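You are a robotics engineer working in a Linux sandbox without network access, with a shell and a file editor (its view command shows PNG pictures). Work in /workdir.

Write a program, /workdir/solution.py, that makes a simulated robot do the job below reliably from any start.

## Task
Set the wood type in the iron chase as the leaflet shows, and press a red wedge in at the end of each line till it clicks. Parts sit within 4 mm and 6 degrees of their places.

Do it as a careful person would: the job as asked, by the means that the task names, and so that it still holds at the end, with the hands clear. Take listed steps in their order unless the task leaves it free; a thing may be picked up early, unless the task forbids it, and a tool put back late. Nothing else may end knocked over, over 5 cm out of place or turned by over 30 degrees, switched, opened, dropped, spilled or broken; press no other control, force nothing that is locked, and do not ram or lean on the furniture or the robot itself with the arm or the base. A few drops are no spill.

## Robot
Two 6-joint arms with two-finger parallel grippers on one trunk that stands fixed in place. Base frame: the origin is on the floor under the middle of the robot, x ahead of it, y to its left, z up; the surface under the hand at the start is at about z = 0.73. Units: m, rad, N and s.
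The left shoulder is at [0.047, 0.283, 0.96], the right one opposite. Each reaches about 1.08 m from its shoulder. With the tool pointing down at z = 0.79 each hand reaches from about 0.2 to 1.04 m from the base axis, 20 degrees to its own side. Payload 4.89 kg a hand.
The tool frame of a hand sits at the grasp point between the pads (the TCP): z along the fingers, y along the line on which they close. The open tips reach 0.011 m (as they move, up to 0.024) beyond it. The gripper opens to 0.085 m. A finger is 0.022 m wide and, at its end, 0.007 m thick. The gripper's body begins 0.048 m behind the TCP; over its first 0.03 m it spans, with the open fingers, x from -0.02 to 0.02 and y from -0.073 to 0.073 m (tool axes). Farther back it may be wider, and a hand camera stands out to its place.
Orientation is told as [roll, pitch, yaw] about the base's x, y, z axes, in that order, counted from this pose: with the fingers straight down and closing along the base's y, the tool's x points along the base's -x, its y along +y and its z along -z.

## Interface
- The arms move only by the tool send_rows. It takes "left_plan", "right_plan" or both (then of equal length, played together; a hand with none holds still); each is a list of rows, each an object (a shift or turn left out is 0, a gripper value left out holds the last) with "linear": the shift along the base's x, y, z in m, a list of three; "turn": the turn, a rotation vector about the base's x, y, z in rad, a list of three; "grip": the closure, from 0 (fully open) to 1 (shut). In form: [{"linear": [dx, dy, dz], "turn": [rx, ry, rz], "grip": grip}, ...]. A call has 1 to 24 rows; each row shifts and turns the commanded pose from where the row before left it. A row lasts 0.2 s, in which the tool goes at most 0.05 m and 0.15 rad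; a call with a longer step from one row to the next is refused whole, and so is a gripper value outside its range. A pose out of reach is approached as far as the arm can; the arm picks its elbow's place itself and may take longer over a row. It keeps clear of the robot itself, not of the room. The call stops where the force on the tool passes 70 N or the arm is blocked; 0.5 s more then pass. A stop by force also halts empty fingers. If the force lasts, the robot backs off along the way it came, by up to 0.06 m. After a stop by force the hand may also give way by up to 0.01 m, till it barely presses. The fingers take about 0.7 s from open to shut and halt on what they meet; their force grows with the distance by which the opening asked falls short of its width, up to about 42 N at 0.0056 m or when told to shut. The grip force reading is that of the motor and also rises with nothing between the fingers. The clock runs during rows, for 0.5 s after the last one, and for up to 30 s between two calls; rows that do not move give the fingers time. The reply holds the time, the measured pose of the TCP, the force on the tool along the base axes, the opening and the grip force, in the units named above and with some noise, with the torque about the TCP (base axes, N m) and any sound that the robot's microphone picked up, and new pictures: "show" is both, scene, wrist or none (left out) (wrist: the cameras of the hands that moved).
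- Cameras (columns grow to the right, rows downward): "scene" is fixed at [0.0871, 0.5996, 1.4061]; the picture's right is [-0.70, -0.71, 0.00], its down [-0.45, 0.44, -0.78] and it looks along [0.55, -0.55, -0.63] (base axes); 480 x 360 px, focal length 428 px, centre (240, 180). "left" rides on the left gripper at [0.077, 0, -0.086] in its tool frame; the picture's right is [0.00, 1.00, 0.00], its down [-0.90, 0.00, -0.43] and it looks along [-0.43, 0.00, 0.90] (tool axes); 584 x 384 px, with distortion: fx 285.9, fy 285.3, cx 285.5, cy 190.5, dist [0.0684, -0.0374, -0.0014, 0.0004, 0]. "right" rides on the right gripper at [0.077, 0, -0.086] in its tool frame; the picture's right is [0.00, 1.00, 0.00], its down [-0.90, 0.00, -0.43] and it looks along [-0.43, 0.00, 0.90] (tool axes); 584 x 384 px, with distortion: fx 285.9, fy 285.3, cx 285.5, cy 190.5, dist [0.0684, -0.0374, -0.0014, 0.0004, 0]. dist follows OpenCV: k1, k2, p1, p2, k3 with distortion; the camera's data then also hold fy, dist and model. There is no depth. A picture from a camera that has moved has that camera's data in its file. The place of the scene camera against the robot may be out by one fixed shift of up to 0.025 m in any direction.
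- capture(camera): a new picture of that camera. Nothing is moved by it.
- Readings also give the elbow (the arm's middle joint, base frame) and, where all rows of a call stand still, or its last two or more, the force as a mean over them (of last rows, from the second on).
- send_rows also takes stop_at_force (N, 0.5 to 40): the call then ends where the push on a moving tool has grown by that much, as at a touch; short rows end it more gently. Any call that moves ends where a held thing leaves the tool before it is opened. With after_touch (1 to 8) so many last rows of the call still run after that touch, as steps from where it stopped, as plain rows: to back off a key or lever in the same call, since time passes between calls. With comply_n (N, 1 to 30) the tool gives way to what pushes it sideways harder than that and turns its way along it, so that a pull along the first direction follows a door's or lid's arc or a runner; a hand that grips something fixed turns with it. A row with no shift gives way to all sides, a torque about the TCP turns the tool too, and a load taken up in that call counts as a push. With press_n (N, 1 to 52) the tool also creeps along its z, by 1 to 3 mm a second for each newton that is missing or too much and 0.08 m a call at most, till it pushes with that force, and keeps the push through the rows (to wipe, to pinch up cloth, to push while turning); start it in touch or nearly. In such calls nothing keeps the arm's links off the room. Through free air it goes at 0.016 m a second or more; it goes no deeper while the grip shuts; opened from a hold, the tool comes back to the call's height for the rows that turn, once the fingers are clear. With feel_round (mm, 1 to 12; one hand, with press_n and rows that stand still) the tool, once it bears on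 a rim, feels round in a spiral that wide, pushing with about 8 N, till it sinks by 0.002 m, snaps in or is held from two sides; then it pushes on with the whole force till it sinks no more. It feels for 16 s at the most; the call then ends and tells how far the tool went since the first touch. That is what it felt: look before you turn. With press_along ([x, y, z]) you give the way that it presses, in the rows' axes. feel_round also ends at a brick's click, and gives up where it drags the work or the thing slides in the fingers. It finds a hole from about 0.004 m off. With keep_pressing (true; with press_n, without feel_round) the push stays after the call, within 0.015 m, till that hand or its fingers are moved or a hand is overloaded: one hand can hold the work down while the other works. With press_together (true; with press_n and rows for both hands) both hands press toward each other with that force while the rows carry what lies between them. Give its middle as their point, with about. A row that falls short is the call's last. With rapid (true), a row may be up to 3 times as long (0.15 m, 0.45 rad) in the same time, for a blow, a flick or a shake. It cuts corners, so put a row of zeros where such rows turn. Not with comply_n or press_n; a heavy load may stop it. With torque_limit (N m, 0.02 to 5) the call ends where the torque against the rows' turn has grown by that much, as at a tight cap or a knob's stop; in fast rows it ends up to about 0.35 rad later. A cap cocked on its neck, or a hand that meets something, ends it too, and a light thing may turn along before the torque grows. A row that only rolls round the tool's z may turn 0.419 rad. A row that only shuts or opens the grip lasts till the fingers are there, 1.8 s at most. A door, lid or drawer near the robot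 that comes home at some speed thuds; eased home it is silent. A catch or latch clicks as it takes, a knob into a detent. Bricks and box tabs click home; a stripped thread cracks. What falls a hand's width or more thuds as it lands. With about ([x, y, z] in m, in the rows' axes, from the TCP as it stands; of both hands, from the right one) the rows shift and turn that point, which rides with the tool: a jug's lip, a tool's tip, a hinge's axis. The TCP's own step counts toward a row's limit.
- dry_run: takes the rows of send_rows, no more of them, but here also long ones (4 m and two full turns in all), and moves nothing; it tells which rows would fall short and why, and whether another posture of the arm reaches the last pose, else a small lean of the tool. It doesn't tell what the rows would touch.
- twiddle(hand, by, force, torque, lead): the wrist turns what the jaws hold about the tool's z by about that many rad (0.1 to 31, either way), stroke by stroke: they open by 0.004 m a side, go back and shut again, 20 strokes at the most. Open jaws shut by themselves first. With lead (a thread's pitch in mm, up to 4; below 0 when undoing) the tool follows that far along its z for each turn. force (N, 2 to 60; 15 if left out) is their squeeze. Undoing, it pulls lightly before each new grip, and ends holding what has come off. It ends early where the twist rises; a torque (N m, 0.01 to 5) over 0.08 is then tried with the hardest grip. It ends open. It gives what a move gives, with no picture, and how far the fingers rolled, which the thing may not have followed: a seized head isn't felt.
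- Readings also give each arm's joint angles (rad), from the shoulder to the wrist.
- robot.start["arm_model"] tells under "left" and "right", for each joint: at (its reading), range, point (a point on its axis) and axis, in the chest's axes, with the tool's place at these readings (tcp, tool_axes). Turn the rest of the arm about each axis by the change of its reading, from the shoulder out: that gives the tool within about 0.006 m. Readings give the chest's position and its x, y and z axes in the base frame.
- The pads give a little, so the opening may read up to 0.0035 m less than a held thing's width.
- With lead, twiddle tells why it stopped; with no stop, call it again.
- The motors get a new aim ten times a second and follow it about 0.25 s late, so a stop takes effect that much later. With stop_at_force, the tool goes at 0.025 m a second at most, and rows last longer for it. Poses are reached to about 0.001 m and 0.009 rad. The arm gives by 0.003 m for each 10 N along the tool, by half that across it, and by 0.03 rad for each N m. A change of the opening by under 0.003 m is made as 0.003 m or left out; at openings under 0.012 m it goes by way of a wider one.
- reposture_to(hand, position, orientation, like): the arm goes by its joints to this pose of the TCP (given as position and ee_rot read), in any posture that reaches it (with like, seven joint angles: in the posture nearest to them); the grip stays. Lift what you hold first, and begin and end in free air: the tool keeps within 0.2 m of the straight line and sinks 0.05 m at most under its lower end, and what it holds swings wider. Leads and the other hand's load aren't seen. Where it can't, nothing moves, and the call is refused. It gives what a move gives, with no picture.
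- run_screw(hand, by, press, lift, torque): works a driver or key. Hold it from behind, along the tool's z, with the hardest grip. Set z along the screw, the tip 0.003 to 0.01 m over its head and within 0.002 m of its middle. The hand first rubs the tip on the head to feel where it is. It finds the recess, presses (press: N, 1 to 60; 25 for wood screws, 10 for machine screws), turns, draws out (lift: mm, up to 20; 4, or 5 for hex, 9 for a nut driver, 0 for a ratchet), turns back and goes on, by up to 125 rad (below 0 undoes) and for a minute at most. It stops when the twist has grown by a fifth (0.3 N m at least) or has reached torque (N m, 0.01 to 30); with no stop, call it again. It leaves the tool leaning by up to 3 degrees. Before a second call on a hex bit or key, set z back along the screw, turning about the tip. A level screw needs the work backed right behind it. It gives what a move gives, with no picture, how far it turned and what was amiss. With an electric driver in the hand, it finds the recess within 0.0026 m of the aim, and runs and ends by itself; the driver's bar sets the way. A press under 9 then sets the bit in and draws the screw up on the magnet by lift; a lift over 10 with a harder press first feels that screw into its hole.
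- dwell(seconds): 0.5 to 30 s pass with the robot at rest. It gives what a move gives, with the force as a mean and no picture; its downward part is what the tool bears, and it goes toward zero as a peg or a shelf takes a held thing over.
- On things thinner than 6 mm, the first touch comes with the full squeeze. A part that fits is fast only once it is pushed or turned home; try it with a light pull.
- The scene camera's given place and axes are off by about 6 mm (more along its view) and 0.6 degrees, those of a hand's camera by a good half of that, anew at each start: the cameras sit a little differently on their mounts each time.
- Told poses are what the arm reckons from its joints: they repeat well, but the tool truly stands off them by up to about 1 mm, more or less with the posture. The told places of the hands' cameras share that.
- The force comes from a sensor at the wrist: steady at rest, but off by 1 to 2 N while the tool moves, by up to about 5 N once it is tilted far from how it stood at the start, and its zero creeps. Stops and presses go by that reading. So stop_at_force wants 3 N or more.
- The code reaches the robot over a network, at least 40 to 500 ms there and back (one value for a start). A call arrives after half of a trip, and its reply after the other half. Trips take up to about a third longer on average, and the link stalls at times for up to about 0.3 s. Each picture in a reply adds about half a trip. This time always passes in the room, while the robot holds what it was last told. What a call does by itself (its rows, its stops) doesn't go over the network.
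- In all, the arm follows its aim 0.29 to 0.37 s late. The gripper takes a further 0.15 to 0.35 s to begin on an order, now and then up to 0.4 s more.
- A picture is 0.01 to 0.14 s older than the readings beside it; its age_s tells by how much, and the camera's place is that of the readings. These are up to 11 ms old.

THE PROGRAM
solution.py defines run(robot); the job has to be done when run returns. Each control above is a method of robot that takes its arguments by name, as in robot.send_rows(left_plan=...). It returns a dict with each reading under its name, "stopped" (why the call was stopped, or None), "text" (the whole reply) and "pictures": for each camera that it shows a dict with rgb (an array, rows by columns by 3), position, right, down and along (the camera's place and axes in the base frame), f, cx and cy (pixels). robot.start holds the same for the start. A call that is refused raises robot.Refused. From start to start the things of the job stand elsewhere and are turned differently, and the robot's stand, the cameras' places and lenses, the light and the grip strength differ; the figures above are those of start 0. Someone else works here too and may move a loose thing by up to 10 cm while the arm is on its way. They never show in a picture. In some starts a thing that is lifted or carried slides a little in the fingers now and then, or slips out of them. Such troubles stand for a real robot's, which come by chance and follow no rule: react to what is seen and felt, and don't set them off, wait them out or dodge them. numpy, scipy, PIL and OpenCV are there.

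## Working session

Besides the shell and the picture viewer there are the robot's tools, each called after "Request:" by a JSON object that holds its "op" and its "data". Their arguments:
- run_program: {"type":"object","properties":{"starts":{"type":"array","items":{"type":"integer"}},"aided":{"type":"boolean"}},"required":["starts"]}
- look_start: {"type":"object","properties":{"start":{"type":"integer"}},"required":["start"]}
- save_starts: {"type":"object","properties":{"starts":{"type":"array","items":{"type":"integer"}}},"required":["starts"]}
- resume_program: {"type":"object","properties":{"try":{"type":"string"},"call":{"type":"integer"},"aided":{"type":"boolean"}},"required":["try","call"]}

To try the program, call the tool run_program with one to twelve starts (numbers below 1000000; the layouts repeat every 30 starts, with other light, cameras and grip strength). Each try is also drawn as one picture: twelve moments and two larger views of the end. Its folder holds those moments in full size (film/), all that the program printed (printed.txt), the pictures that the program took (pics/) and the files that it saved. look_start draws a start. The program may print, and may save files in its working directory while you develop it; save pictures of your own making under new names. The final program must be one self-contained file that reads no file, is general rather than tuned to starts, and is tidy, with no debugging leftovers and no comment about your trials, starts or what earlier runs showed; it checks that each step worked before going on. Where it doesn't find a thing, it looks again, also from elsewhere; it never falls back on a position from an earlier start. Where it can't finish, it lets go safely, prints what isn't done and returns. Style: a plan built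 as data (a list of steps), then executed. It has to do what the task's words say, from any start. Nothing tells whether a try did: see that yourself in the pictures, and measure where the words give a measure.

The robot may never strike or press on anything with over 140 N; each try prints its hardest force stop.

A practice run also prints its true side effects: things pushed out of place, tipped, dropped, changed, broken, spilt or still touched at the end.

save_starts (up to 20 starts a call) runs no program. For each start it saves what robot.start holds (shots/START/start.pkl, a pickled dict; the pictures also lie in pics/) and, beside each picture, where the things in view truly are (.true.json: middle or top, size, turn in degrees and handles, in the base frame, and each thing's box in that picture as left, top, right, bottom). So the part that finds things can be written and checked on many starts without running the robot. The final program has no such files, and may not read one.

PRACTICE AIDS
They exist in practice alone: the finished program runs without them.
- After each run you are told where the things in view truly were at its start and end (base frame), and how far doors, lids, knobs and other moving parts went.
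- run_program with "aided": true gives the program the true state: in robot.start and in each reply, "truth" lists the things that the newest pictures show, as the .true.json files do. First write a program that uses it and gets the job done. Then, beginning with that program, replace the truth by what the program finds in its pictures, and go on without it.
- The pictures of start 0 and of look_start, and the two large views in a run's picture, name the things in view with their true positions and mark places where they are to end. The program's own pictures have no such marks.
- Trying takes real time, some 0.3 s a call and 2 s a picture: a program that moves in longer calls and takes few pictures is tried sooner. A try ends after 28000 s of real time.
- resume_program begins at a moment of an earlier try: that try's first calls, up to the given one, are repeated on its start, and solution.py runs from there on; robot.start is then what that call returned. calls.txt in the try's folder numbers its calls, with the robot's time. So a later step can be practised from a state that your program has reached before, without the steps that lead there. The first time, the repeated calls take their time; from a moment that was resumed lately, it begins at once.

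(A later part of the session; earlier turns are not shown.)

```bash
cd /workdir; cat dev/build.sh; wc -l dev/p/*.py dev/x_dev.py; cat dev/p/a_geometry.py dev/p/b_pictures.py
```

```text
#!/bin/bash
cd /workdir; if [ "$1" = final ]; then cat dev/p/*.py > solution.py; else cat dev/p/*.py dev/x_dev.py > solution.py; fi; python3 -c "import runpy;runpy.run_path('solution.py')" && wc -l solution.py
  175 dev/p/a_geometry.py
  225 dev/p/b_pictures.py
  270 dev/p/c_parts.py
  187 dev/p/d_bench.py
  123 dev/p/e_arm.py
  188 dev/p/f_planner.py
  416 dev/p/g_job.py
   66 dev/x_dev.py
 1650 total
"""Sets three lines of wood type in an iron chase and locks each with a red wedge.

The hand cameras are calibrated on the finger pads, the board and the chase. Every block and wedge is then found by
fitting its model to the pictures. A part that lies on its side or is out of one arm's reach is first stood on a free
spot of the mat. The job itself is the list of steps in PLAN at the end of this file.
"""
import itertools
from collections import Counter
from dataclasses import dataclass, field

import cv2
import numpy as np
from scipy.spatial.transform import Rotation

MM = 0.001
X, Y, Z = np.eye(3)

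# The lines from far to near. Type is a mirror image: each line starts at the right and has its wedge at the left.
WORDS = ("CARDS", "COINS", "BOOKS")
WEDGE = "wedge"

# Sizes of the things on the bench.
MAT, FRAME, BOARD_HEIGHT, BOARD_TOP = np.array([253.7, 683.9]) * MM, 7 * MM, 12 * MM, 0.742
ROOM_BEHIND, ROOM_BESIDE = 26 * MM, 120 * MM
CHASE = np.array([175.8, 195.9, 15.7]) * MM
POCKET_WIDTH, POCKET_PITCH, POCKET_DEPTH = 38.8 * MM, 54 * MM, 9.5 * MM
POCKET_LENGTHS = np.array([149.2, 139.1, 153.6]) * MM
LENGTH, TYPE_HEIGHT, RELIEF, STROKE = 38 * MM, 23 * MM, 3 * MM, 5.3 * MM
WEDGE_SIZE, WEDGE_CHAMFER = np.array([18, 38, 20]) * MM, np.array([2.7, 4.5]) * MM
# Width of each block and the middle lines of its letter, in mm, as seen from above.
LETTERS = {
    "A": (33, [(-12, -14.8, -1.4, 14.6, 1.4, 14.6, 12, -14.8), (-9, -7, 9, -7)]),
    "B": (24, [(8, 0, -3.5, 0, -8, 4.7, -8, 9.7, -3.3, 14.6, 8, 14.6, 8, -14.6, -3.3, -14.6, -8, -9.7, -8, -4.7,
                -3.5, 0)]),
    "C": (22, [(-7.2, 8, -2.4, 14.6, 2.4, 14.6, 7.2, 8, 7.2, -8, 2.4, -14.6, -2.4, -14.6, -7.2, -8)]),
    "D": (27, [(9.6, 14.6, -3.8, 14.6, -9.6, 8.8, -9.6, -8.8, -3.8, -14.6, 9.6, -14.6, 9.6, 14.6)]),
    "E": (19, [(-6, 14.6, 5.7, 14.6, 5.7, -14.6, -6, -14.6), (5.7, 0, -2.5, 0)]),
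    "I": (14, [(0, 14.8, 0, -14.8)]),
    "K": (28, [(10.2, 14.8, 10.2, -14.8), (-10.3, 14.8, 10, -3), (2, 3.5, -10.3, -14.8)]),
    "N": (32, [(-11.8, 14.8, -11.8, -14.8, 11.8, 14.8, 11.8, -14.8)]),
    "O": (30, [(4.5, 14.6, 10.8, 8.8, 10.8, -8.8, 4.5, -14.6, -4.5, -14.6, -10.8, -8.8, -10.8, 8.8, -4.5, 14.6,
                4.5, 14.6)]),
    "R": (26, [(8.8, -14.8, 8.8, 14.6, -3, 14.6, -8.7, 9.2, -8.7, 4.4, -3.3, -0.8, 8.8, -0.8),
               (-0.5, -1, -8.7, -14.6)]),
    "S": (21, [(-6.6, 9, -2.8, 14.6, 2.8, 14.6, 6.6, 9.3, 6.6, 5.2, 2.8, 0, -2.8, 0, -6.6, -5.2, -6.6, -9.3,
                -2.8, -14.6, 2.8, -14.6, 6.6, -9)]),
}

# Sizes of the robot.
FULL_GAP, FINGER_WIDTH = 0.0852, 22 * MM
PAD_INNER, PAD_OUTER, PAD_END = 1.46 * MM, 6.6 * MM, 3.2 * MM
ARM_LENGTH, ARM_OFFSET, WRIST_LENGTH, HAND_LENGTH = 0.817, 0.134, 0.0997, 0.242
DOWN = np.diag([-1.0, 1.0, -1.0])


# ---------------------------------------------------------------------------------------------------- geometry

def turn(vector):
    return Rotation.from_rotvec(vector).as_matrix()


def turn_of(matrix):
    return Rotation.from_matrix(matrix).as_rotvec()


def norm(v):
    return np.linalg.norm(v, axis=-1)


def unit(v):
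    return v / np.maximum(norm(v), 1e-12)[..., None]


def turn_between(a, b):
    """The rotation vector that takes direction a to direction b by the shortest way."""
    axis = np.cross(a, b)
    return (unit(axis) if norm(axis) > 1e-9 else X) * np.arctan2(norm(axis), a @ b)


def ramp(values, start, end):
    return np.clip((values - start) / (end - start), 0, 1)


def grid(*steps):
    return np.stack(np.meshgrid(*steps, indexing="ij"), -1)


def corners(low, high):
    return grid(*zip(low, high)).reshape(-1, 3)


@dataclass(frozen=True, eq=False)
class Pose:
    p: np.ndarray
    R: np.ndarray = field(default_factory=lambda: np.eye(3))

    def __call__(self, points):
        return np.asarray(points) @ self.R.T + self.p

    def __matmul__(self, other):
        return Pose(self(other.p), self.R @ other.R)

    def local(self, points):
        return (np.asarray(points) - self.p) @ self.R

    def inverse(self):
        return Pose(-self.p @ self.R, self.R.T)

    def moved(self, shift, spin=None):
        return Pose(self.p + shift, self.R if spin is None else turn(spin) @ self.R)

    def at_height(self, z):
        return self.moved((z - self.p[2]) * Z)

    @property
    def yaw(self):
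        return np.arctan2(self.R[1, 0], self.R[0, 0])


def level_pose(x, y, z, yaw):
    return Pose(np.array([x, y, z], float), turn(yaw * Z))


HALF_TURN = level_pose(0, 0, 0, np.pi)


@dataclass(eq=False)
class Box:
    """Something solid, with the colours (wood, ink, red) that it may show."""
    pose: Pose
    half: np.ndarray
    shows: tuple = (0, 0, 0)

    def cut(self, eye, rays, margin):
        """Where rays enter and leave the box."""
        eye, rays = self.pose.local(eye), rays @ self.pose.R + 1e-9
        low, high = (-self.half - margin - eye) / rays, (self.half + margin - eye) / rays
        return np.minimum(low, high).max(-1), np.maximum(low, high).min(-1)

    def distance(self, points):
        out = np.abs(self.pose.local(points)) - self.half
        return norm(np.maximum(out, 0)) + np.minimum(out.max(-1), 0)

    def separation(self, centres, turns, halves):
        """How far each of many boxes is at least from this one, by separating axes; negative where they overlap."""
        R, t = self.pose.R.T @ turns, self.pose.local(centres)
        size = np.abs(R)
        own = np.abs(t) - self.half - np.einsum("nij,nj->ni", size, halves)
        theirs = np.abs(np.einsum("nij,ni->nj", R, t)) - halves - self.half @ size
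        a, b = [1, 2, 0], [2, 0, 1]
        edges = (np.abs(t[:, b, None] * R[:, a] - t[:, a, None] * R[:, b])
                 - self.half[a, None] * size[:, b] - self.half[b, None] * size[:, a]
                 - halves[:, None, a] * size[:, :, b] - halves[:, None, b] * size[:, :, a])
        edges = np.where(size < 0.99, edges / np.sqrt(np.maximum(1 - R * R, 0.01)), -np.inf)
        return np.maximum(np.maximum(own, theirs).max(1), edges.max((1, 2)))

    @property
    def foot(self):
        return self.pose.p[2] - np.abs(self.pose.R[2]) @ self.half

    @property
    def top(self):
        return 2 * self.pose.p[2] - self.foot


def box_in(frame, low, high, shows=(0, 0, 0)):
    low, high = np.array(low), np.array(high)
    return Box(frame @ Pose((low + high) / 2), np.abs(high - low) / 2, shows)


def tip_length(gap):
    """How far the finger tips reach beyond the tool's centre at this opening."""
    return np.interp(gap / MM, (0, 20.4, 38.4, 44.4, 50.4, 65.2, 75, 85.2),
                     (23.9, 23.9, 22.8, 21.7, 20.7, 17.4, 14.5, 10.8)) * MM


# ---------------------------------------------------------------------------------------------------- pictures

GREY, GREEN, BLUE = np.float32([(0.3, 0.59, 0.11), (-1, 1, 0), (0, 0, 1)])


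def blurred(image, sigma):
    return cv2.GaussianBlur(image, (0, 0), sigma)


def sample(image, uv, border=cv2.BORDER_CONSTANT):
    count = uv.size // 2
    rows = np.resize(uv.astype(np.float32), (count // 1024 + 1, 1024, 2))
    values = cv2.remap(image, rows, None, cv2.INTER_LINEAR, borderMode=border)
    return values.reshape((-1,) + image.shape[2:])[:count].reshape(uv.shape[:-1] + image.shape[2:])


def finger_hulls(gap):
    """Corners of convex bodies that enclose each finger's end, its shank and its links, in the tool frame."""
    tip, side = tip_length(gap) / MM, gap / MM / 2
    outlines = [(11.5, [(side, tip), (side + 7.5, tip), (side + 7.5, tip - 6), (side, tip - 6)]),
                (11.5, [(side, tip - 5), (side + 9, tip - 5), (side + 13, tip - 12), (side + 14, tip - 42),
                        (side, tip - 42)]),
                (15, [(side + 2, tip - 38), (side + 15, tip - 34), (side + 36, tip - 42), (side / 2 + 57, -52),
                      (side / 2 + 57, -78), (side / 2, -78)])]
    return [np.array([(x, sign * y, z) for y, z in outline for x in (-depth, depth)]) * MM
            for depth, outline in outlines for sign in (1, -1)]


@dataclass
class Camera:
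    """What is learnt of a hand's camera: its shift and turn on the mount, and the colour that grey takes on."""
    mount: np.ndarray = field(default_factory=lambda: np.zeros(6))
    white: np.ndarray = field(default_factory=lambda: np.ones(3, np.float32))


class View:
    """A hand camera's picture, its geometry, and for each pixel how much it looks like wood, ink, red or mat."""

    def __init__(self, picture, camera, tool, gap):
        self.rgb = picture["rgb"].astype(np.float32)
        u, _, vt = np.linalg.svd(np.array([picture[key] for key in ("right", "down", "along")], float).T)
        self.told = Pose(np.array(picture["position"], float), u @ vt)
        self.focal = np.array([picture["f"], picture.get("fy", picture["f"])])
        self.centre = np.array([picture["cx"], picture["cy"]])
        self.dist = picture.get("dist", [0] * 5)
        self.camera, self.tool, self.gap = camera, tool, gap
        self.develop()

    def remount(self, mount):
        self.eye = self.told.moved(self.tool.R @ mount[:3], self.tool.R @ mount[3:])

    def develop(self):
        self.remount(self.camera.mount)
        self.free = np.zeros(self.rgb.shape[:2], np.float32)
        self.free[2:-2, 2:-2] = 1
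        for hull in finger_hulls(self.gap):
            cv2.fillConvexPoly(self.free, cv2.convexHull(np.round(self.project(self.tool(hull))).astype(np.int32)), 0)
        balanced = blurred(self.rgb, 0.6) / self.camera.white
        red, green, blue = np.moveaxis(np.log(balanced + 3), -1, 0)
        yellow = green - blue
        warm = red - green - 0.38 * yellow
        plain = np.maximum(ramp(warm, -0.24, -0.07), ramp(self.rgb[..., 0], 235, 250)) * ramp(warm, 0.19, 0.06)
        wood, light = plain * ramp(yellow, 0.12, 0.34), self.rgb @ GREY
        wood_light = cv2.dilate(blurred(light, 0.9) * (wood > 0.5), np.ones((17, 17)))
        dark = ramp(blurred(light, 0.5) / (wood_light + 1) + 0.6 * yellow, 0.95, 0.73)
        wedge = ramp(np.log(balanced + 15) @ (1, -2, 1), 0.15, 0.55)
        self.colours = np.float32(np.dstack([wood * (1 - dark), plain * dark, wedge]))
        self.mat = (ramp(warm, -0.1, -0.2) * ramp(yellow, 0.02, 0.1) * ramp(warm, -0.7, -0.55)).astype(np.float32)

    def project(self, points):
        q = self.eye.local(points)
        depth = np.maximum(q[..., 2], 0.01)
        x, y = q[..., 0] / depth, q[..., 1] / depth
        r = np.minimum(x * x + y * y, 1.8)
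        k1, k2, p1, p2, k3 = self.dist
        gain = 1 + r * (k1 + r * (k2 + r * k3))
        bent = [x * gain + 2 * p1 * x * y + p2 * (r + 2 * x * x), y * gain + p1 * (r + 2 * y * y) + 2 * p2 * x * y]
        return np.stack(bent, -1) * self.focal + self.centre

    def sees(self, points):
        """The share of the points that are in the picture and not behind a finger."""
        return sample(self.free, self.project(points)).mean()


def find_rectangle(views, evidence, size, about, leeway, yaws, pitch):
    """The pose of the level rectangle near a pose that the evidence fills best, and how well it does (up to 1)."""
    span = int((leeway + norm(size[:2]) / 2 + 15 * MM) / pitch)
    steps = np.arange(-span, span + 1) * pitch
    points = about(grid(steps, steps, [0.0])[:, :, 0])
    total, seen = 0, 0
    for view in views:
        uv = view.project(points)
        free = sample(view.free, uv)
        total, seen = total + free * sample(blurred(evidence(view), 1), uv), seen + free
    plan = np.float32(total / np.maximum(seen, 1))
    inner = tuple(int(n) | 1 for n in size[1::-1] / pitch)
    outer = tuple(n + 2 * int(12 * MM / pitch) for n in inner)
    found = []
    for yaw in yaws:
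        turned = cv2.warpAffine(plan, cv2.getRotationMatrix2D((span, span), -np.degrees(yaw), 1), plan.shape)
        inside, around = (cv2.boxFilter(turned, -1, box, normalize=False) for box in (inner, outer))
        score = np.where(np.hypot(steps[:, None], steps) < leeway, 2 * inside - around, -np.inf) / np.prod(inner)
        i, j = np.unravel_index(score.argmax(), score.shape)
        found.append((about @ level_pose(0, 0, 0, yaw) @ level_pose(steps[i], steps[j], 0, 0), score[i, j]))
    return max(found, key=lambda item: item[1])


def rectangle(x, y, z, centre=0.0):
    """The four sides of a level rectangle, anticlockwise from above."""
    ring = np.array([(1, -1, 1), (1, 1, 1), (-1, 1, 1), (-1, -1, 1), (1, -1, 1)]) * (x / 2, y / 2, z) + centre * X
    return list(zip(ring, ring[1:]))


def strew(segments, spacing):
    """Points along segments, each paired with one a little farther on."""
    pairs = []
    for a, b in segments:
        n = max(2, int(norm(b - a) / spacing))
        points = a + (np.arange(n)[:, None] + 1) / (n + 1) * (b - a)
        pairs.append(np.stack([points, points + MM * unit(b - a)]))
    return np.concatenate(pairs, 1)


def pad_edges(gap):
    """The long edges and the end edges of the pads' light side faces, in the tool frame."""
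    tip, near, far = tip_length(gap) - PAD_END, gap / 2 + PAD_INNER, gap / 2 + PAD_OUTER
    a, b, c, d = np.array([(FINGER_WIDTH / 2, y, tip - back)
                           for y, back in ((far, 32 * MM), (far, 0), (near, 0), (near, 32 * MM))])
    flip = np.array([1, -1, 1])
    long = [(a, b - 7 * MM * Z), (c - MM * Z, d), (flip * b - 7 * MM * Z, flip * a), (flip * d, flip * c - MM * Z)]
    return strew(long, 1.5 * MM), strew([(b, c), (flip * c, flip * b)], MM)


def chase_outline(eye):
    top, foot = rectangle(*CHASE), rectangle(*CHASE[:2], 0)
    faces_eye = [np.cross(b - a, Z) @ (eye - a) > 0 for a, b in foot]
    return strew([low if seen else high for low, high, seen in zip(foot, top, faces_eye)], 4 * MM)


MAT_EDGES = strew(rectangle(*MAT, 0), 6 * MM)
POCKET_RIMS = strew([side for line, length in enumerate(POCKET_LENGTHS)
                     for side in rectangle(POCKET_WIDTH, length, CHASE[2], (1 - line) * POCKET_PITCH)], 3 * MM)


@dataclass
class Edges:
    """Edge points that a view should show as a fall in a colour channel (or, if not signed, as any change)."""
    view: View
    points: np.ndarray
    channel: np.ndarray
    signed: bool
    on_hand: bool = False

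    def response(self, offsets):
        uv, ahead = self.view.project(self.points)
        along = unit(ahead - uv)[:, None]
        across = along[..., ::-1] * (-1, 1)
        line = uv[:, None] + offsets[:, None] * across
        fall = sum(side * sample(self.view.rgb, line + shift * along - side * 0.8 * across)
                   for side in (1, -1) for shift in (-1.5, 0, 1.5)) @ self.channel / 3
        return (fall if self.signed else np.abs(fall)), uv, across[:, 0]

    def match(self, reach):
        """For each point: where the picture has that edge, its normal and a weight."""
        offsets = np.arange(-reach - 1, reach + 1.1, 0.5)
        response, uv, across = self.response(offsets)
        response = np.maximum(response, 0)
        peak = offsets[(response * np.exp(-0.5 * (offsets / reach) ** 2)).argmax(1)]
        near = np.abs(offsets - peak[:, None]) <= 1
        strength = (response * near).max(1)
        share = np.maximum(response - 0.6 * strength[:, None], 0) * near + 1e-9
        found = uv + ((share @ offsets) / share.sum(1))[:, None] * across
        weight = strength ** 2 / (strength ** 2 + 25) * (np.abs(peak) <= reach)
        if self.on_hand:
            return found, across, 2 * weight
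        free = np.minimum(*(sample(self.view.free, found + side * across) for side in (-2, 2)))
        return found, across, 0.3 * weight * (free > 0.99)


def fit_edges(model, start, spread, reaches):
    """The values that lay the edges of model(values) on those in the pictures, and the share of edges that fit."""
    def misses(values):
        return np.concatenate([((edges.view.project(edges.points[0]) - found) * across).sum(1)
                               for edges, (found, across, _) in zip(model(values), matches)])

    x = start
    for reach in reaches:
        matches = [edges.match(reach) for edges in model(x)]
        trust, miss = np.concatenate([match[2] for match in matches]), misses(x)
        slope = np.stack([(misses(x + 1e-5 * step) - miss) / 1e-5 for step in np.eye(len(x))], 1)
        change = np.zeros(len(x))
        for _ in range(8):
            weight = trust / (1 + ((miss + slope @ change) / (0.25 * reach)) ** 2) ** 2
            change = -np.linalg.solve(slope.T * weight @ slope + np.diag(spread ** -2.0),
                                      slope.T @ (weight * miss) + (x - start) / spread ** 2)
        x = x + change
    return x, (np.abs(miss + slope @ change) < 0.8) @ trust / (trust.sum() + 1)


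def calibrate_on_pads(camera, views):
    """Shifts the camera till the finger pads lie on their pictures, and reads its colour cast off them."""
    def best(shifts, ends):
        total = 0
        for view in views:
            points = view.tool(pad_edges(view.gap)[ends][:, None] - shifts[:, None]).reshape(2, -1, 3)
            response = Edges(view, points, BLUE, signed=not ends).response(np.zeros(1))[0]
            total += np.tanh(response.reshape(len(shifts), -1) / 25).sum(1)
        return shifts[total.argmax()]

    for view in views:
        view.remount(np.zeros(6))
    steps = np.arange(-14, 15) * MM
    shift = best(grid(steps, steps, [0.0]).reshape(-1, 3), ends=False)
    camera.mount = np.r_[best(shift + np.arange(-20, 20, 0.5)[:, None] * MM * Z, ends=True), 0, 0, 0]
    greys = []
    for view in views:
        view.remount(camera.mount)
        sides = np.array([1, -1]) * (view.gap / 2 + 4 * MM)
        pads = grid([FINGER_WIDTH / 2], sides, tip_length(view.gap) - np.arange(8, 30) * MM).reshape(-1, 3)
        greys.append(sample(view.rgb, view.project(view.tool(pads))).mean(0) + 1)
    camera.white = np.median([grey / grey[1] for grey in greys], 0).astype(np.float32)
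    for view in views:
        view.develop()
```

```bash
cd /workdir; cat dev/p/c_parts.py dev/p/d_bench.py
```

```text
# ---------------------------------------------------------------------------------------------------- parts

def miss_distance(vertices, directions, eye, rays):
    """How far rays pass outside a convex body with edges along the given directions; negative inside."""
    worst = -np.inf
    for direction in directions:
        normal = unit(rays @ np.cross(direction, np.eye(3)).astype(np.float32))
        heights = (vertices - eye).astype(np.float32) @ np.swapaxes(normal, -1, -2)
        worst = np.maximum(worst, np.maximum(heights.min(-2), -heights.max(-2)))
    return worst


class Shape:
    """A letter block or the wedge, about its middle: x across, y along, z up."""
    GRAIN, MIDDLE = 0.2 * MM, 120

    def __init__(self, name):
        self.name, self.directions, self.glyph = name, np.eye(3), None
        self.symmetric = name in ("I", "N", "O", "S", WEDGE)
        if name == WEDGE:
            self.half = WEDGE_SIZE / 2
            (x, y, z), (cut_x, cut_z) = self.half, WEDGE_CHAMFER
            self.vertices = np.r_[corners((-x, -y, cut_z - z), (x, y, z)), corners((cut_x - x, -y, -z), (x - cut_x, y, 0))]
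            self.directions = np.r_[self.directions, unit(np.array([(cut_x, 0, cut_z), (-cut_x, 0, cut_z)]))]
        else:
            width, strokes = LETTERS[name]
            self.half = np.array([width * MM, LENGTH, TYPE_HEIGHT]) / 2
            self.vertices = corners(-self.half, self.half - RELIEF * Z)
            self.relief = np.array([self.half * (-1, -1, 1) - RELIEF * Z, self.half])
            lines = np.full((2 * self.MIDDLE + 1,) * 2, 255, np.uint8)
            strokes = [np.round(np.reshape(stroke, (-1, 2)) * MM / self.GRAIN + self.MIDDLE) for stroke in strokes]
            cv2.polylines(lines, [stroke.astype(np.int32) for stroke in strokes], False, 0)
            self.glyph = np.float32(cv2.distanceTransform(lines, cv2.DIST_L2, 0) * self.GRAIN - STROKE / 2)

    def paint(self, places, turns, eye, rays, blur):
        """Shares of wood, ink and red that the rays from an eye meet, with the shape at each of many poses."""
        def cover(distance):
            return np.clip(0.5 - distance / np.float32(blur), 0, 1)

        eye, rays = np.float32(np.einsum("hi,hij->hj", eye - places, turns)[:, None]), np.float32(rays @ turns)
        body = cover(miss_distance(self.vertices, self.directions, eye, rays))
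        if self.glyph is None:
            return np.stack([0 * body, 0 * body, body], -1)
        low, high = ((np.float32(side) - eye) / np.where(rays == 0, 1e-9, rays) for side in self.relief)
        enter, leave = np.minimum(low, high).max(-1), np.maximum(low, high).min(-1)
        nearest = miss_distance(corners(*self.relief), self.directions, eye, rays)
        spots = (eye[..., :2] + (enter + t * (leave - enter))[..., None] * rays[..., :2] for t in (0, 0.33, 0.67, 1))
        strokes = [sample(self.glyph, spot / self.GRAIN + self.MIDDLE, cv2.BORDER_REPLICATE) for spot in spots]
        ink = cover(np.maximum(nearest, np.min(strokes, 0))) * (1 - body * (eye[..., 2] < self.relief[0, 2]))
        return np.stack([body * (1 - ink), ink, 0 * body], -1)


SHAPES = {name: Shape(name) for name in [*LETTERS, WEDGE]}


class Part(Box):
    """A shape at a pose. Once rated: the picture area it covers and explains (gain), and its share of misfit."""

    def __init__(self, shape, pose):
        super().__init__(pose, shape.half, (0, 0, 1) if shape.name == WEDGE else (1, 1, 0))
        self.shape, self.name = shape, shape.name
        self.area, self.gain, self.misfit, self.inspected = 0.0, 0.0, np.inf, False

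    @property
    def tilt(self):
        return np.arccos(np.clip(self.pose.R[2, 2], -1, 1))

    @property
    def upright(self):
        return self.tilt < 0.02

    @property
    def up(self):
        """The axis of the part that is nearest to vertical."""
        return max(np.r_[np.eye(3), -np.eye(3)], key=self.pose.R[2].dot)


class Patch:
    """One picture's colours round a point, on a square of rays, with what other things hide or explain."""
    PITCH, SIZE = 0.75 * MM, 54

    def __init__(self, view, centre, boxes, part=None):
        self.eye, self.centre = view.eye.p, centre
        distance, ahead = norm(centre - self.eye), unit(centre - self.eye)
        side = unit(np.cross(ahead, view.eye.R[:, 1]))
        self.axes, self.pixel = np.array([side, np.cross(ahead, side)]), distance / view.focal[0]
        steps = np.arange(-self.SIZE, self.SIZE + 1) * self.PITCH
        points = centre + grid(steps, steps)[..., ::-1] @ self.axes
        self.rays, uv = unit(points - self.eye), view.project(points)
        self.seen, self.weight = sample(view.colours, uv), sample(view.free, uv)
        self.light, self.plain = np.log(sample(view.rgb, uv).sum(-1) + 10), np.ones_like(self.seen)
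        depth = part.cut(self.eye, self.rays, 0)[0] if part else distance - 12 * MM
        foot = part.foot if part else centre[2] - 8 * MM
        nearest = np.full(self.weight.shape, np.inf)
        for box in boxes:
            if np.less(*box.cut(self.eye, ahead, 45 * MM)):
                enter, leave = box.cut(self.eye, self.rays, any(box.shows) * (0.4 * MM + self.pixel))
                hit = (enter < np.minimum(leave, nearest)) & (leave > 0)
                self.plain[hit], nearest[hit] = 1 - np.array(box.shows), enter[hit]
                if box.top > foot + 2.5 * MM:
                    self.weight[hit & (enter < depth - 2 * MM)] = 0
        self.weight *= min(1.0, 0.2 / distance) ** 2
        core = self.weight * np.less(*part.cut(self.eye, self.rays, -2.5 * MM)) if part else self.weight * 0
        self.filled = (np.sum(core * self.seen.sum(-1)) + 1) / (core.sum() + 10)

    @property
    def worth(self):
        return self.weight[30:-30, 30:-30].mean()

    def smoothed(self, stride):
        """Weights, colours and background, blurred to suit every stride-th ray, and the width of that blur."""
        weight = blurred(self.weight, 0.55 * stride)
        seen = blurred(self.seen * self.weight[..., None], 0.55 * stride) / (weight[..., None] + 1e-6)
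        return weight, seen, self.plain, np.hypot(1.8 * stride * self.PITCH, 1.5 * self.pixel)

    def near(self, part, stride, margin):
        """The rays that pass near a part, with their weights, colours and background."""
        *images, blur = self.smoothed(stride)
        rays, weight, seen, plain = (image[::stride, ::stride] for image in (self.rays, *images))
        use = np.less(*part.cut(self.eye, rays, margin)) & (weight > 0.01)
        return self.eye, rays[use], weight[use] * (stride * self.PITCH / MM) ** 2, seen[use], plain[use], blur


def mismatch(shape, poses, pixels):
    """Weighted differences between the shape at each pose and the pictures, and the area that it covers."""
    places, turns = np.array([pose.p for pose in poses]), np.array([pose.R for pose in poses])
    errors, area = [np.zeros((len(poses), 0))], 0
    for eye, rays, weight, seen, plain, blur in pixels:
        if len(rays):
            painted = shape.paint(places, turns, eye, rays, blur)
            cover = painted.sum(-1, keepdims=True)
            error = (painted - seen * (plain + cover * (1 - plain))) * np.sqrt(weight)[:, None]
            errors.append(error.reshape(len(poses), -1))
            area += cover[0, :, 0] @ weight
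    return np.concatenate(errors, 1), area


def rate(part, patches, stride=2):
    pixels = [patch.near(part, stride, 2 * MM) for patch in patches]
    errors, part.area = mismatch(part.shape, [part.pose], pixels)
    cost = (errors ** 2).sum()
    part.gain = sum(((seen * plain) ** 2).sum(1) @ weight for _, _, weight, seen, plain, _ in pixels) - cost
    part.misfit = cost / part.area if part.area > 50 else np.inf
    return part


def unevenness(wedge, patches):
    """How much of the shading on a wedge its flat faces leave unexplained; least when the chamfers lie right."""
    cut_x, cut_z = WEDGE_CHAMFER
    normals = np.r_[np.eye(3), -np.eye(3), unit(np.array([(cut_z, 0, -cut_x), (-cut_z, 0, -cut_x)]))]
    reach = (wedge.shape.vertices @ normals.T).max(0)
    within = overall = 1e-9
    for patch in patches:
        slope = patch.rays @ wedge.pose.R @ normals.T + 1e-9
        face = np.where(slope < 0, (reach - normals @ wedge.pose.local(patch.eye)) / slope, -np.inf).argmax(-1)
        use = np.less(*wedge.cut(patch.eye, patch.rays, 2 * MM)) & (patch.weight > 0)
        use &= cv2.erode(patch.seen[..., 2], np.ones((5, 5))) > 0.6
        face, light, weight = face[use], patch.light[use], patch.weight[use]
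        if len(face):
            means = np.bincount(face, weight * light) / (np.bincount(face, weight) + 1e-9)
            within += (light - means[face]) ** 2 @ weight
            overall += (light - np.average(light, weights=weight)) ** 2 @ weight
    return within / overall


# How far a fit may shift a part along, and turn it about, three axes.
FREELY = np.array([20 * MM] * 3 + [0.5] * 3)
ON_THE_LEVEL = np.array([20 * MM, 20 * MM, 0, 0, 0, 0.5])


def fit_part(part, patches, spread, strides, axes=np.eye(3)):
    """The part, moved to where it best matches the patches, and rated."""
    def moved(pose, change):
        return pose.moved(axes @ change[:3], axes @ change[3:])

    free = spread > 0
    sizes = np.array([0.2 * MM] * 3 + [0.012] * 3)
    pose, change, prior = part.pose, np.zeros(6), 2 / spread[free] ** 2
    for stride in strides:
        pixels = [patch.near(Part(part.shape, pose), stride, (1.5 + stride) * MM) for patch in patches]
        for _ in range(2):
            errors, _ = mismatch(part.shape, [pose] + [moved(pose, step) for step in np.diag(sizes)[free]], pixels)
            slope = (errors[1:] - errors[0]) / sizes[free, None]
            step = -np.linalg.solve(slope @ slope.T + np.diag(prior), slope @ errors[0] + prior * change[free])
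            change[free] += 1.3 * step / max(1, np.abs(step / sizes[free]).max() / 12)
            pose = moved(part.pose, change)
    return rate(Part(part.shape, pose), patches, strides[-1])


def turns_with(ups, count):
    """Turns that bring each of these directions of a part upright, at so many headings."""
    raised = turn([turn_between(up, Z) for up in ups])
    return np.concatenate([turn(2 * np.pi * k / count * Z) @ raised for k in range(count)])


def sphere(count):
    z, angle = 1 - 2 * (np.arange(count) + 0.5) / count, np.arange(count) * np.pi * (3 - np.sqrt(5))
    return np.c_[np.sqrt(1 - z * z) * np.cos(angle), np.sqrt(1 - z * z) * np.sin(angle), z]


UPRIGHT = turns_with([Z], 30)
ANY_WAY = turns_with(np.r_[np.eye(3), -np.eye(3), sphere(60)], 18)


def guesses(shapes, turns, patches, count):
    """The parts, among all these shapes and turns near the patches' centre, that explain most."""
    centre, stride = patches[0].centre, 3
    shifts = grid(*[np.arange(-12, 13, 3) * MM] * 3).reshape(-1, 3)
    spots = grid(*[np.arange(-36, 37, stride)] * 2).reshape(-1, 2)
    spots = spots[norm(spots) < 37] + Patch.SIZE
    gains = np.zeros((len(shapes), len(turns), len(shifts)), np.float32)
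    for patch in patches:
        weight, seen, plain, blur = patch.smoothed(stride)
        favour = weight[..., None] * (((seen * plain) ** 2 - seen ** 2).sum(-1, keepdims=True) - 0.85 + 2 * seen)
        favour = sample(np.float32(favour), spots + (shifts @ patch.axes.T / Patch.PITCH)[:, None])
        rays = patch.rays[spots[:, 1], spots[:, 0]]
        for (gain, shape), first in itertools.product(zip(gains, shapes), range(0, len(turns), 100)):
            some = turns[first:first + 100]
            painted = shape.paint(centre[None].repeat(len(some), 0), some, patch.eye, rays, blur)
            gain[first:first + 100] += painted.reshape(len(some), -1) @ favour.reshape(len(shifts), -1).T
    found = []
    for index in np.argsort(-gains.max(2), axis=None)[:40 * count]:
        kind, k = divmod(index, len(turns))
        twins = [turns[k], turns[k] @ HALF_TURN.R][:1 + shapes[kind].symmetric]
        if not any(other.shape is shapes[kind] and np.sum(other.pose.R * R) > 2.8 for other in found for R in twins):
            found.append(Part(shapes[kind], Pose(centre + shifts[gains[kind, k].argmax()], turns[k])))
            if len(found) == count:
                break
    return found


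class Traces:
    """Where on a grid of points the pictures show wood or red that no known thing explains."""

    def __init__(self, views, points, boxes):
        self.points, flat = points, points.reshape(-1, 3)
        self.total, rows = np.zeros(len(flat)), []
        for view in views:
            uv, distance = view.project(flat), norm(flat - view.eye.p)
            weight = sample(view.free, uv) * np.minimum(1, 0.25 / distance) ** 2
            colour = np.minimum(sample(view.colours.sum(-1), uv), 1) * weight
            index = np.flatnonzero(colour > 0.1 * weight)
            self.total += weight
            rows.append((index, weight[index], colour[index], np.tile(view.eye.p, (len(index), 1))))
        self.index, self.weight, self.colour, self.eyes = map(np.concatenate, zip(*rows))
        self.rays, self.unexplained = unit(flat[self.index] - self.eyes), np.ones(len(self.index), bool)
        self.open = np.ones(points.shape[:-1], bool)
        for box in boxes:
            self.explain(box)

    def explain(self, box):
        if any(box.shows):
            left = np.flatnonzero(self.unexplained)
            enter, leave = box.cut(self.eyes[left], self.rays[left], 2 * MM)
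            self.unexplained[left[(enter < leave) & (leave > 0)]] = False

    def dismiss(self, point):
        self.open &= norm((self.points - point)[..., :2]) > 14 * MM

    def strongest(self):
        """The point with the clearest trace of a part, or None."""
        def smooth(values):
            return blurred(values.reshape(self.open.shape), 1.8)

        colour = smooth(np.bincount(self.index, self.colour * self.unexplained, self.total.size))
        hidden = smooth(np.bincount(self.index, self.weight * ~self.unexplained, self.total.size))
        heat = self.open * colour / (np.maximum(smooth(self.total) - hidden, 0.7 * smooth(self.total)) + 0.15)
        return self.points[np.unravel_index(heat.argmax(), heat.shape)] if heat.max() > 0.45 else None


# ---------------------------------------------------------------------------------------------------- the bench

GOOD_FIT, FAIR_FIT = 0.2, 0.36
CLUTTER = (0.25, 0.5, 0.25)


class Bench:
    """Where the board, the chase and the parts are believed to be."""

    def __init__(self):
        self.board = self.chase = None
        self.loose, self.seated, self.strays = [], {}, []

    def find_board(self, views, about, leeway, sweep, pitch):
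        board, score = find_rectangle(views, lambda view: 1.5 * view.mat - 0.5, MAT, about, leeway,
                                      np.linspace(-sweep, sweep, 31), pitch)
        if score > 0.2:
            self.board = board
        return score > 0.2

    def find_chase(self, views):
        def iron(view):
            return 1 - 2 * np.minimum(view.mat + view.colours[..., 0] + view.colours[..., 2], 1)

        middle = self.board.moved(CHASE[2] * Z)
        chase, _ = find_rectangle(views, iron, CHASE, middle, 0.15, np.linspace(-0.4, 0.4, 41), 2 * MM)
        self.move_chase(chase.at_height(self.board.p[2]))

    def move_chase(self, chase):
        for part in self.seated.values():
            part.pose = chase @ self.chase.inverse() @ part.pose
        self.chase = chase

    def chase_edges(self, view):
        """The chase's outline and its pockets' rims, in its own frame, as far as no part hides them."""
        found = []
        for edges in (chase_outline(self.chase.local(view.eye.p)), POCKET_RIMS):
            rays = self.chase(edges[0]) - view.eye.p
            hidden = [np.less(*part.cut(view.eye.p, rays, 3 * MM)) for part in self.parts]
            found.append(edges[:, ~np.any(hidden + [np.zeros(len(rays), bool)], 0)])
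        return found

    def calibrate(self, views):
        """Adjusts both cameras' mounts, the board and the chase together; tells whether the pictures agree."""
        cameras = list({id(view.camera): view.camera for view in views}.values())
        pads, irons = zip(*[([view.tool(edges) for edges in pad_edges(view.gap)], self.chase_edges(view))
                            for view in views])

        def model(x):
            board, chase = level_pose(x[1], x[2], x[0], x[3]), level_pose(x[4], x[5], x[0], x[6])
            mounts, edges = dict(zip(map(id, cameras), x[7:].reshape(-1, 6))), []
            for view, (long, ends), (outline, rims) in zip(views, pads, irons):
                view.remount(mounts[id(view.camera)])
                edges += [Edges(view, long, BLUE, True, on_hand=True), Edges(view, ends, BLUE, False, on_hand=True),
                          Edges(view, board(MAT_EDGES), GREEN, True), Edges(view, chase(outline), -GREEN, True),
                          Edges(view, chase(rims), GREY, False)]
            return edges

        start = np.r_[self.board.p[2], self.board.p[:2], self.board.yaw, self.chase.p[:2], self.chase.yaw,
                      np.ravel([camera.mount for camera in cameras])]
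        x, share = fit_edges(model, start, np.r_[3 * MM, [0.05] * 6, [0.01] * (len(start) - 7)], (8, 5, 3, 2, 2))
        self.board = level_pose(x[1], x[2], x[0], x[3])
        self.move_chase(level_pose(x[4], x[5], x[0], x[6]))
        for camera, mount in zip(cameras, x[7:].reshape(-1, 6)):
            camera.mount = mount
        for view in views:
            view.develop()
        return share > 0.7

    def track_chase(self, view):
        """Corrects the chase's pose from one close picture; tells whether it was still about there."""
        def model(x):
            chase = level_pose(x[0], x[1], self.chase.p[2], x[2])
            return [Edges(view, chase(outline), -GREEN, True), Edges(view, chase(rims), GREY, False)]

        outline, rims = self.chase_edges(view)
        x, share = fit_edges(model, np.r_[self.chase.p[:2], self.chase.yaw], np.array([2 * MM, 2 * MM, 0.01]),
                             (6, 4, 3, 2))
        if share > 0.5:
            self.move_chase(level_pose(x[0], x[1], self.chase.p[2], x[2]))
        return share > 0.5

    @property
    def parts(self):
        return self.loose + list(self.seated.values())

    def fixtures(self):
        """The board and its frame, the table, what stands behind and beside the board, and the chase."""
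        (x, y), (cx, cy, cz) = MAT / 2, CHASE * (0.5, 0.5, 1)
        ox, oy, table = x + FRAME, y + FRAME, -BOARD_HEIGHT
        boxes = [box_in(self.board, (-x, -y, table), (x, y, 0)),
                 box_in(self.board, (-1, -1, table - 0.1), (1, 1, table)),
                 box_in(self.board, (ox + ROOM_BEHIND, -1, table), (1, 1, 0.04), CLUTTER),
                 box_in(self.board @ Pose(np.array([ox + ROOM_BEHIND, 0, table]), turn(0.26 * Y)),
                        (0, -1, 0), (0.5, 1, 0.32), CLUTTER),
                 box_in(self.chase, (-cx, -cy, 0), (cx, cy, cz - POCKET_DEPTH), (0, 1, 0))]
        for side in (1, -1):
            boxes += [box_in(self.board, (-ox, side * y, table), (ox, side * oy, 0), (1, 1, 0)),
                      box_in(self.board, (side * x, -y, table), (side * ox, y, 0), (1, 1, 0)),
                      box_in(self.board, (-0.2, side * (oy + ROOM_BESIDE), table), (1, side, 0.13), CLUTTER)]
        walls = [cx, *[(1 - line) * POCKET_PITCH + side * POCKET_WIDTH / 2 for line in range(3) for side in (1, -1)], -cx]
        boxes += [box_in(self.chase, (a, -cy, 0), (b, cy, cz), (b == -cx, 1, 0)) for a, b in zip(walls[::2], walls[1::2])]
        return boxes + [box_in(self.chase, (a, side * length / 2, 0), (b, side * cy, cz), (0, 1, 0))
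                        for a, b, length in zip(walls[1::2], walls[2::2], POCKET_LENGTHS) for side in (1, -1)]

    def boxes(self, but=None):
        return self.fixtures() + [part for part in self.parts if part is not but]

    def patches(self, views, centre, part=None, count=4):
        """The best few patches round a point or a part; those in which glare washes the part out count less."""
        probes = centre + 12 * MM * np.r_[np.eye(3), -np.eye(3)]
        views = sorted((view for view in views if view.sees(probes) > 0.3), key=lambda view: norm(view.eye.p - centre))
        boxes = self.boxes(but=part)
        patches = [Patch(view, centre, boxes, part) for view in views[:count + 2]]
        for patch in patches:
            patch.weight *= min(1, 1.1 * patch.filled / max(other.filled for other in patches)) ** 4
        return sorted((patch for patch in patches if patch.worth > 0.02), key=lambda patch: -patch.worth)[:count]

    def levelled(self, part):
        """The part with a face flat on the table, the board or the chase, if it is nearly so; else None."""
        spin = turn_between(part.pose.R @ part.up, Z)
        flat = Part(part.shape, part.pose.moved(0, spin))
        over = [box.top for box in self.fixtures() if box.distance(flat.pose.at_height(box.top).p) < 2 * MM]
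        drop = min((top - flat.foot for top in over), key=abs)
        return Part(part.shape, flat.pose.moved(drop * Z)) if norm(spin) < 0.6 and abs(drop) < 6 * MM else None

    def refine(self, part, patches):
        """The best fit near a guess. One that rests flat is preferred, and a wedge is tried on all four sides."""
        fits = []
        for roll in np.arange(4 if part.name == WEDGE else 1) * np.pi / 2:
            free = fit_part(Part(part.shape, part.pose @ Pose(np.zeros(3), turn(roll * Y))), patches, FREELY, (3, 2, 2))
            free.gain -= 0.03 * free.area
            flat = self.levelled(free)
            fits += [free, fit_part(flat, patches, ON_THE_LEVEL, (2, 2))] if flat else [free]
        for fit in fits if part.name == WEDGE else []:
            fit.gain -= 0.08 * fit.area * unevenness(fit, patches)
        return max(fits, key=lambda fit: fit.gain)

    def identify(self, views, point, turns, shapes):
        """The part that best explains the pictures round a point, or None if none does."""
        patches = self.patches(views, point)
        if not patches:
            return None
        found = guesses(shapes, turns, patches[:3], 5 if turns is UPRIGHT else 16)
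        first = max((fit_part(part, patches, FREELY, (3,)) for part in found[:2]), key=lambda part: part.gain)
        patches = self.patches(views, first.pose.p, first, 5)
        found = sorted((fit_part(part, patches, FREELY, (3,)) for part in found), key=lambda part: -part.gain)
        found = found[:2 if found[0].name == WEDGE else (len(found) + 1) // 2]
        best = max((self.refine(part, patches) for part in found), key=lambda part: part.gain)
        return best if best.gain > 0.1 * best.area and best.misfit < 2 * FAIR_FIT else None

    def replace(self, old, new):
        self.loose = [part for part in self.loose if part is not old] + [new] * (new is not None)

    def traces(self, views, near=None, radius=np.inf):
        """Unexplained traces of parts on and round the board, or only near a point."""
        x, y = MAT / 2 + FRAME
        steps = [np.arange(-x - 0.15, x + ROOM_BEHIND, 3 * MM), np.arange(-y - ROOM_BESIDE, y + ROOM_BESIDE, 3 * MM)]
        if near is not None:
            steps = [step[np.abs(step - middle) < radius] for step, middle in zip(steps, self.board.local(near))]
        traces = Traces(views, self.board(grid(*steps, np.array([-1, 11, 23]) * MM)), self.boxes())
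        for point in self.strays:
            traces.dismiss(point)
        return traces

    def take_stock(self, views):
        """Strikes off the loose parts that the pictures no longer show, and adds those that they newly do."""
        for part in list(self.loose):
            rated = rate(Part(part.shape, part.pose), self.patches(views, part.pose.p, part))
            if rated.area > 300 and rated.misfit > max(FAIR_FIT, 1.5 * part.misfit):
                self.replace(part, None)
        traces, known = self.traces(views), list(self.loose)
        for _ in range(40):
            point = traces.strongest()
            if point is None:
                break
            part = self.identify(views, point, UPRIGHT, list(SHAPES.values()))
            traces.dismiss(point)
            if part:
                self.loose.append(part)
                traces.explain(part)
            else:
                self.strays.append(point)
        for part in [part for part in self.loose if part not in known]:
            self.replace(part, self.refine(part, self.patches(views, part.pose.p, part)))
```

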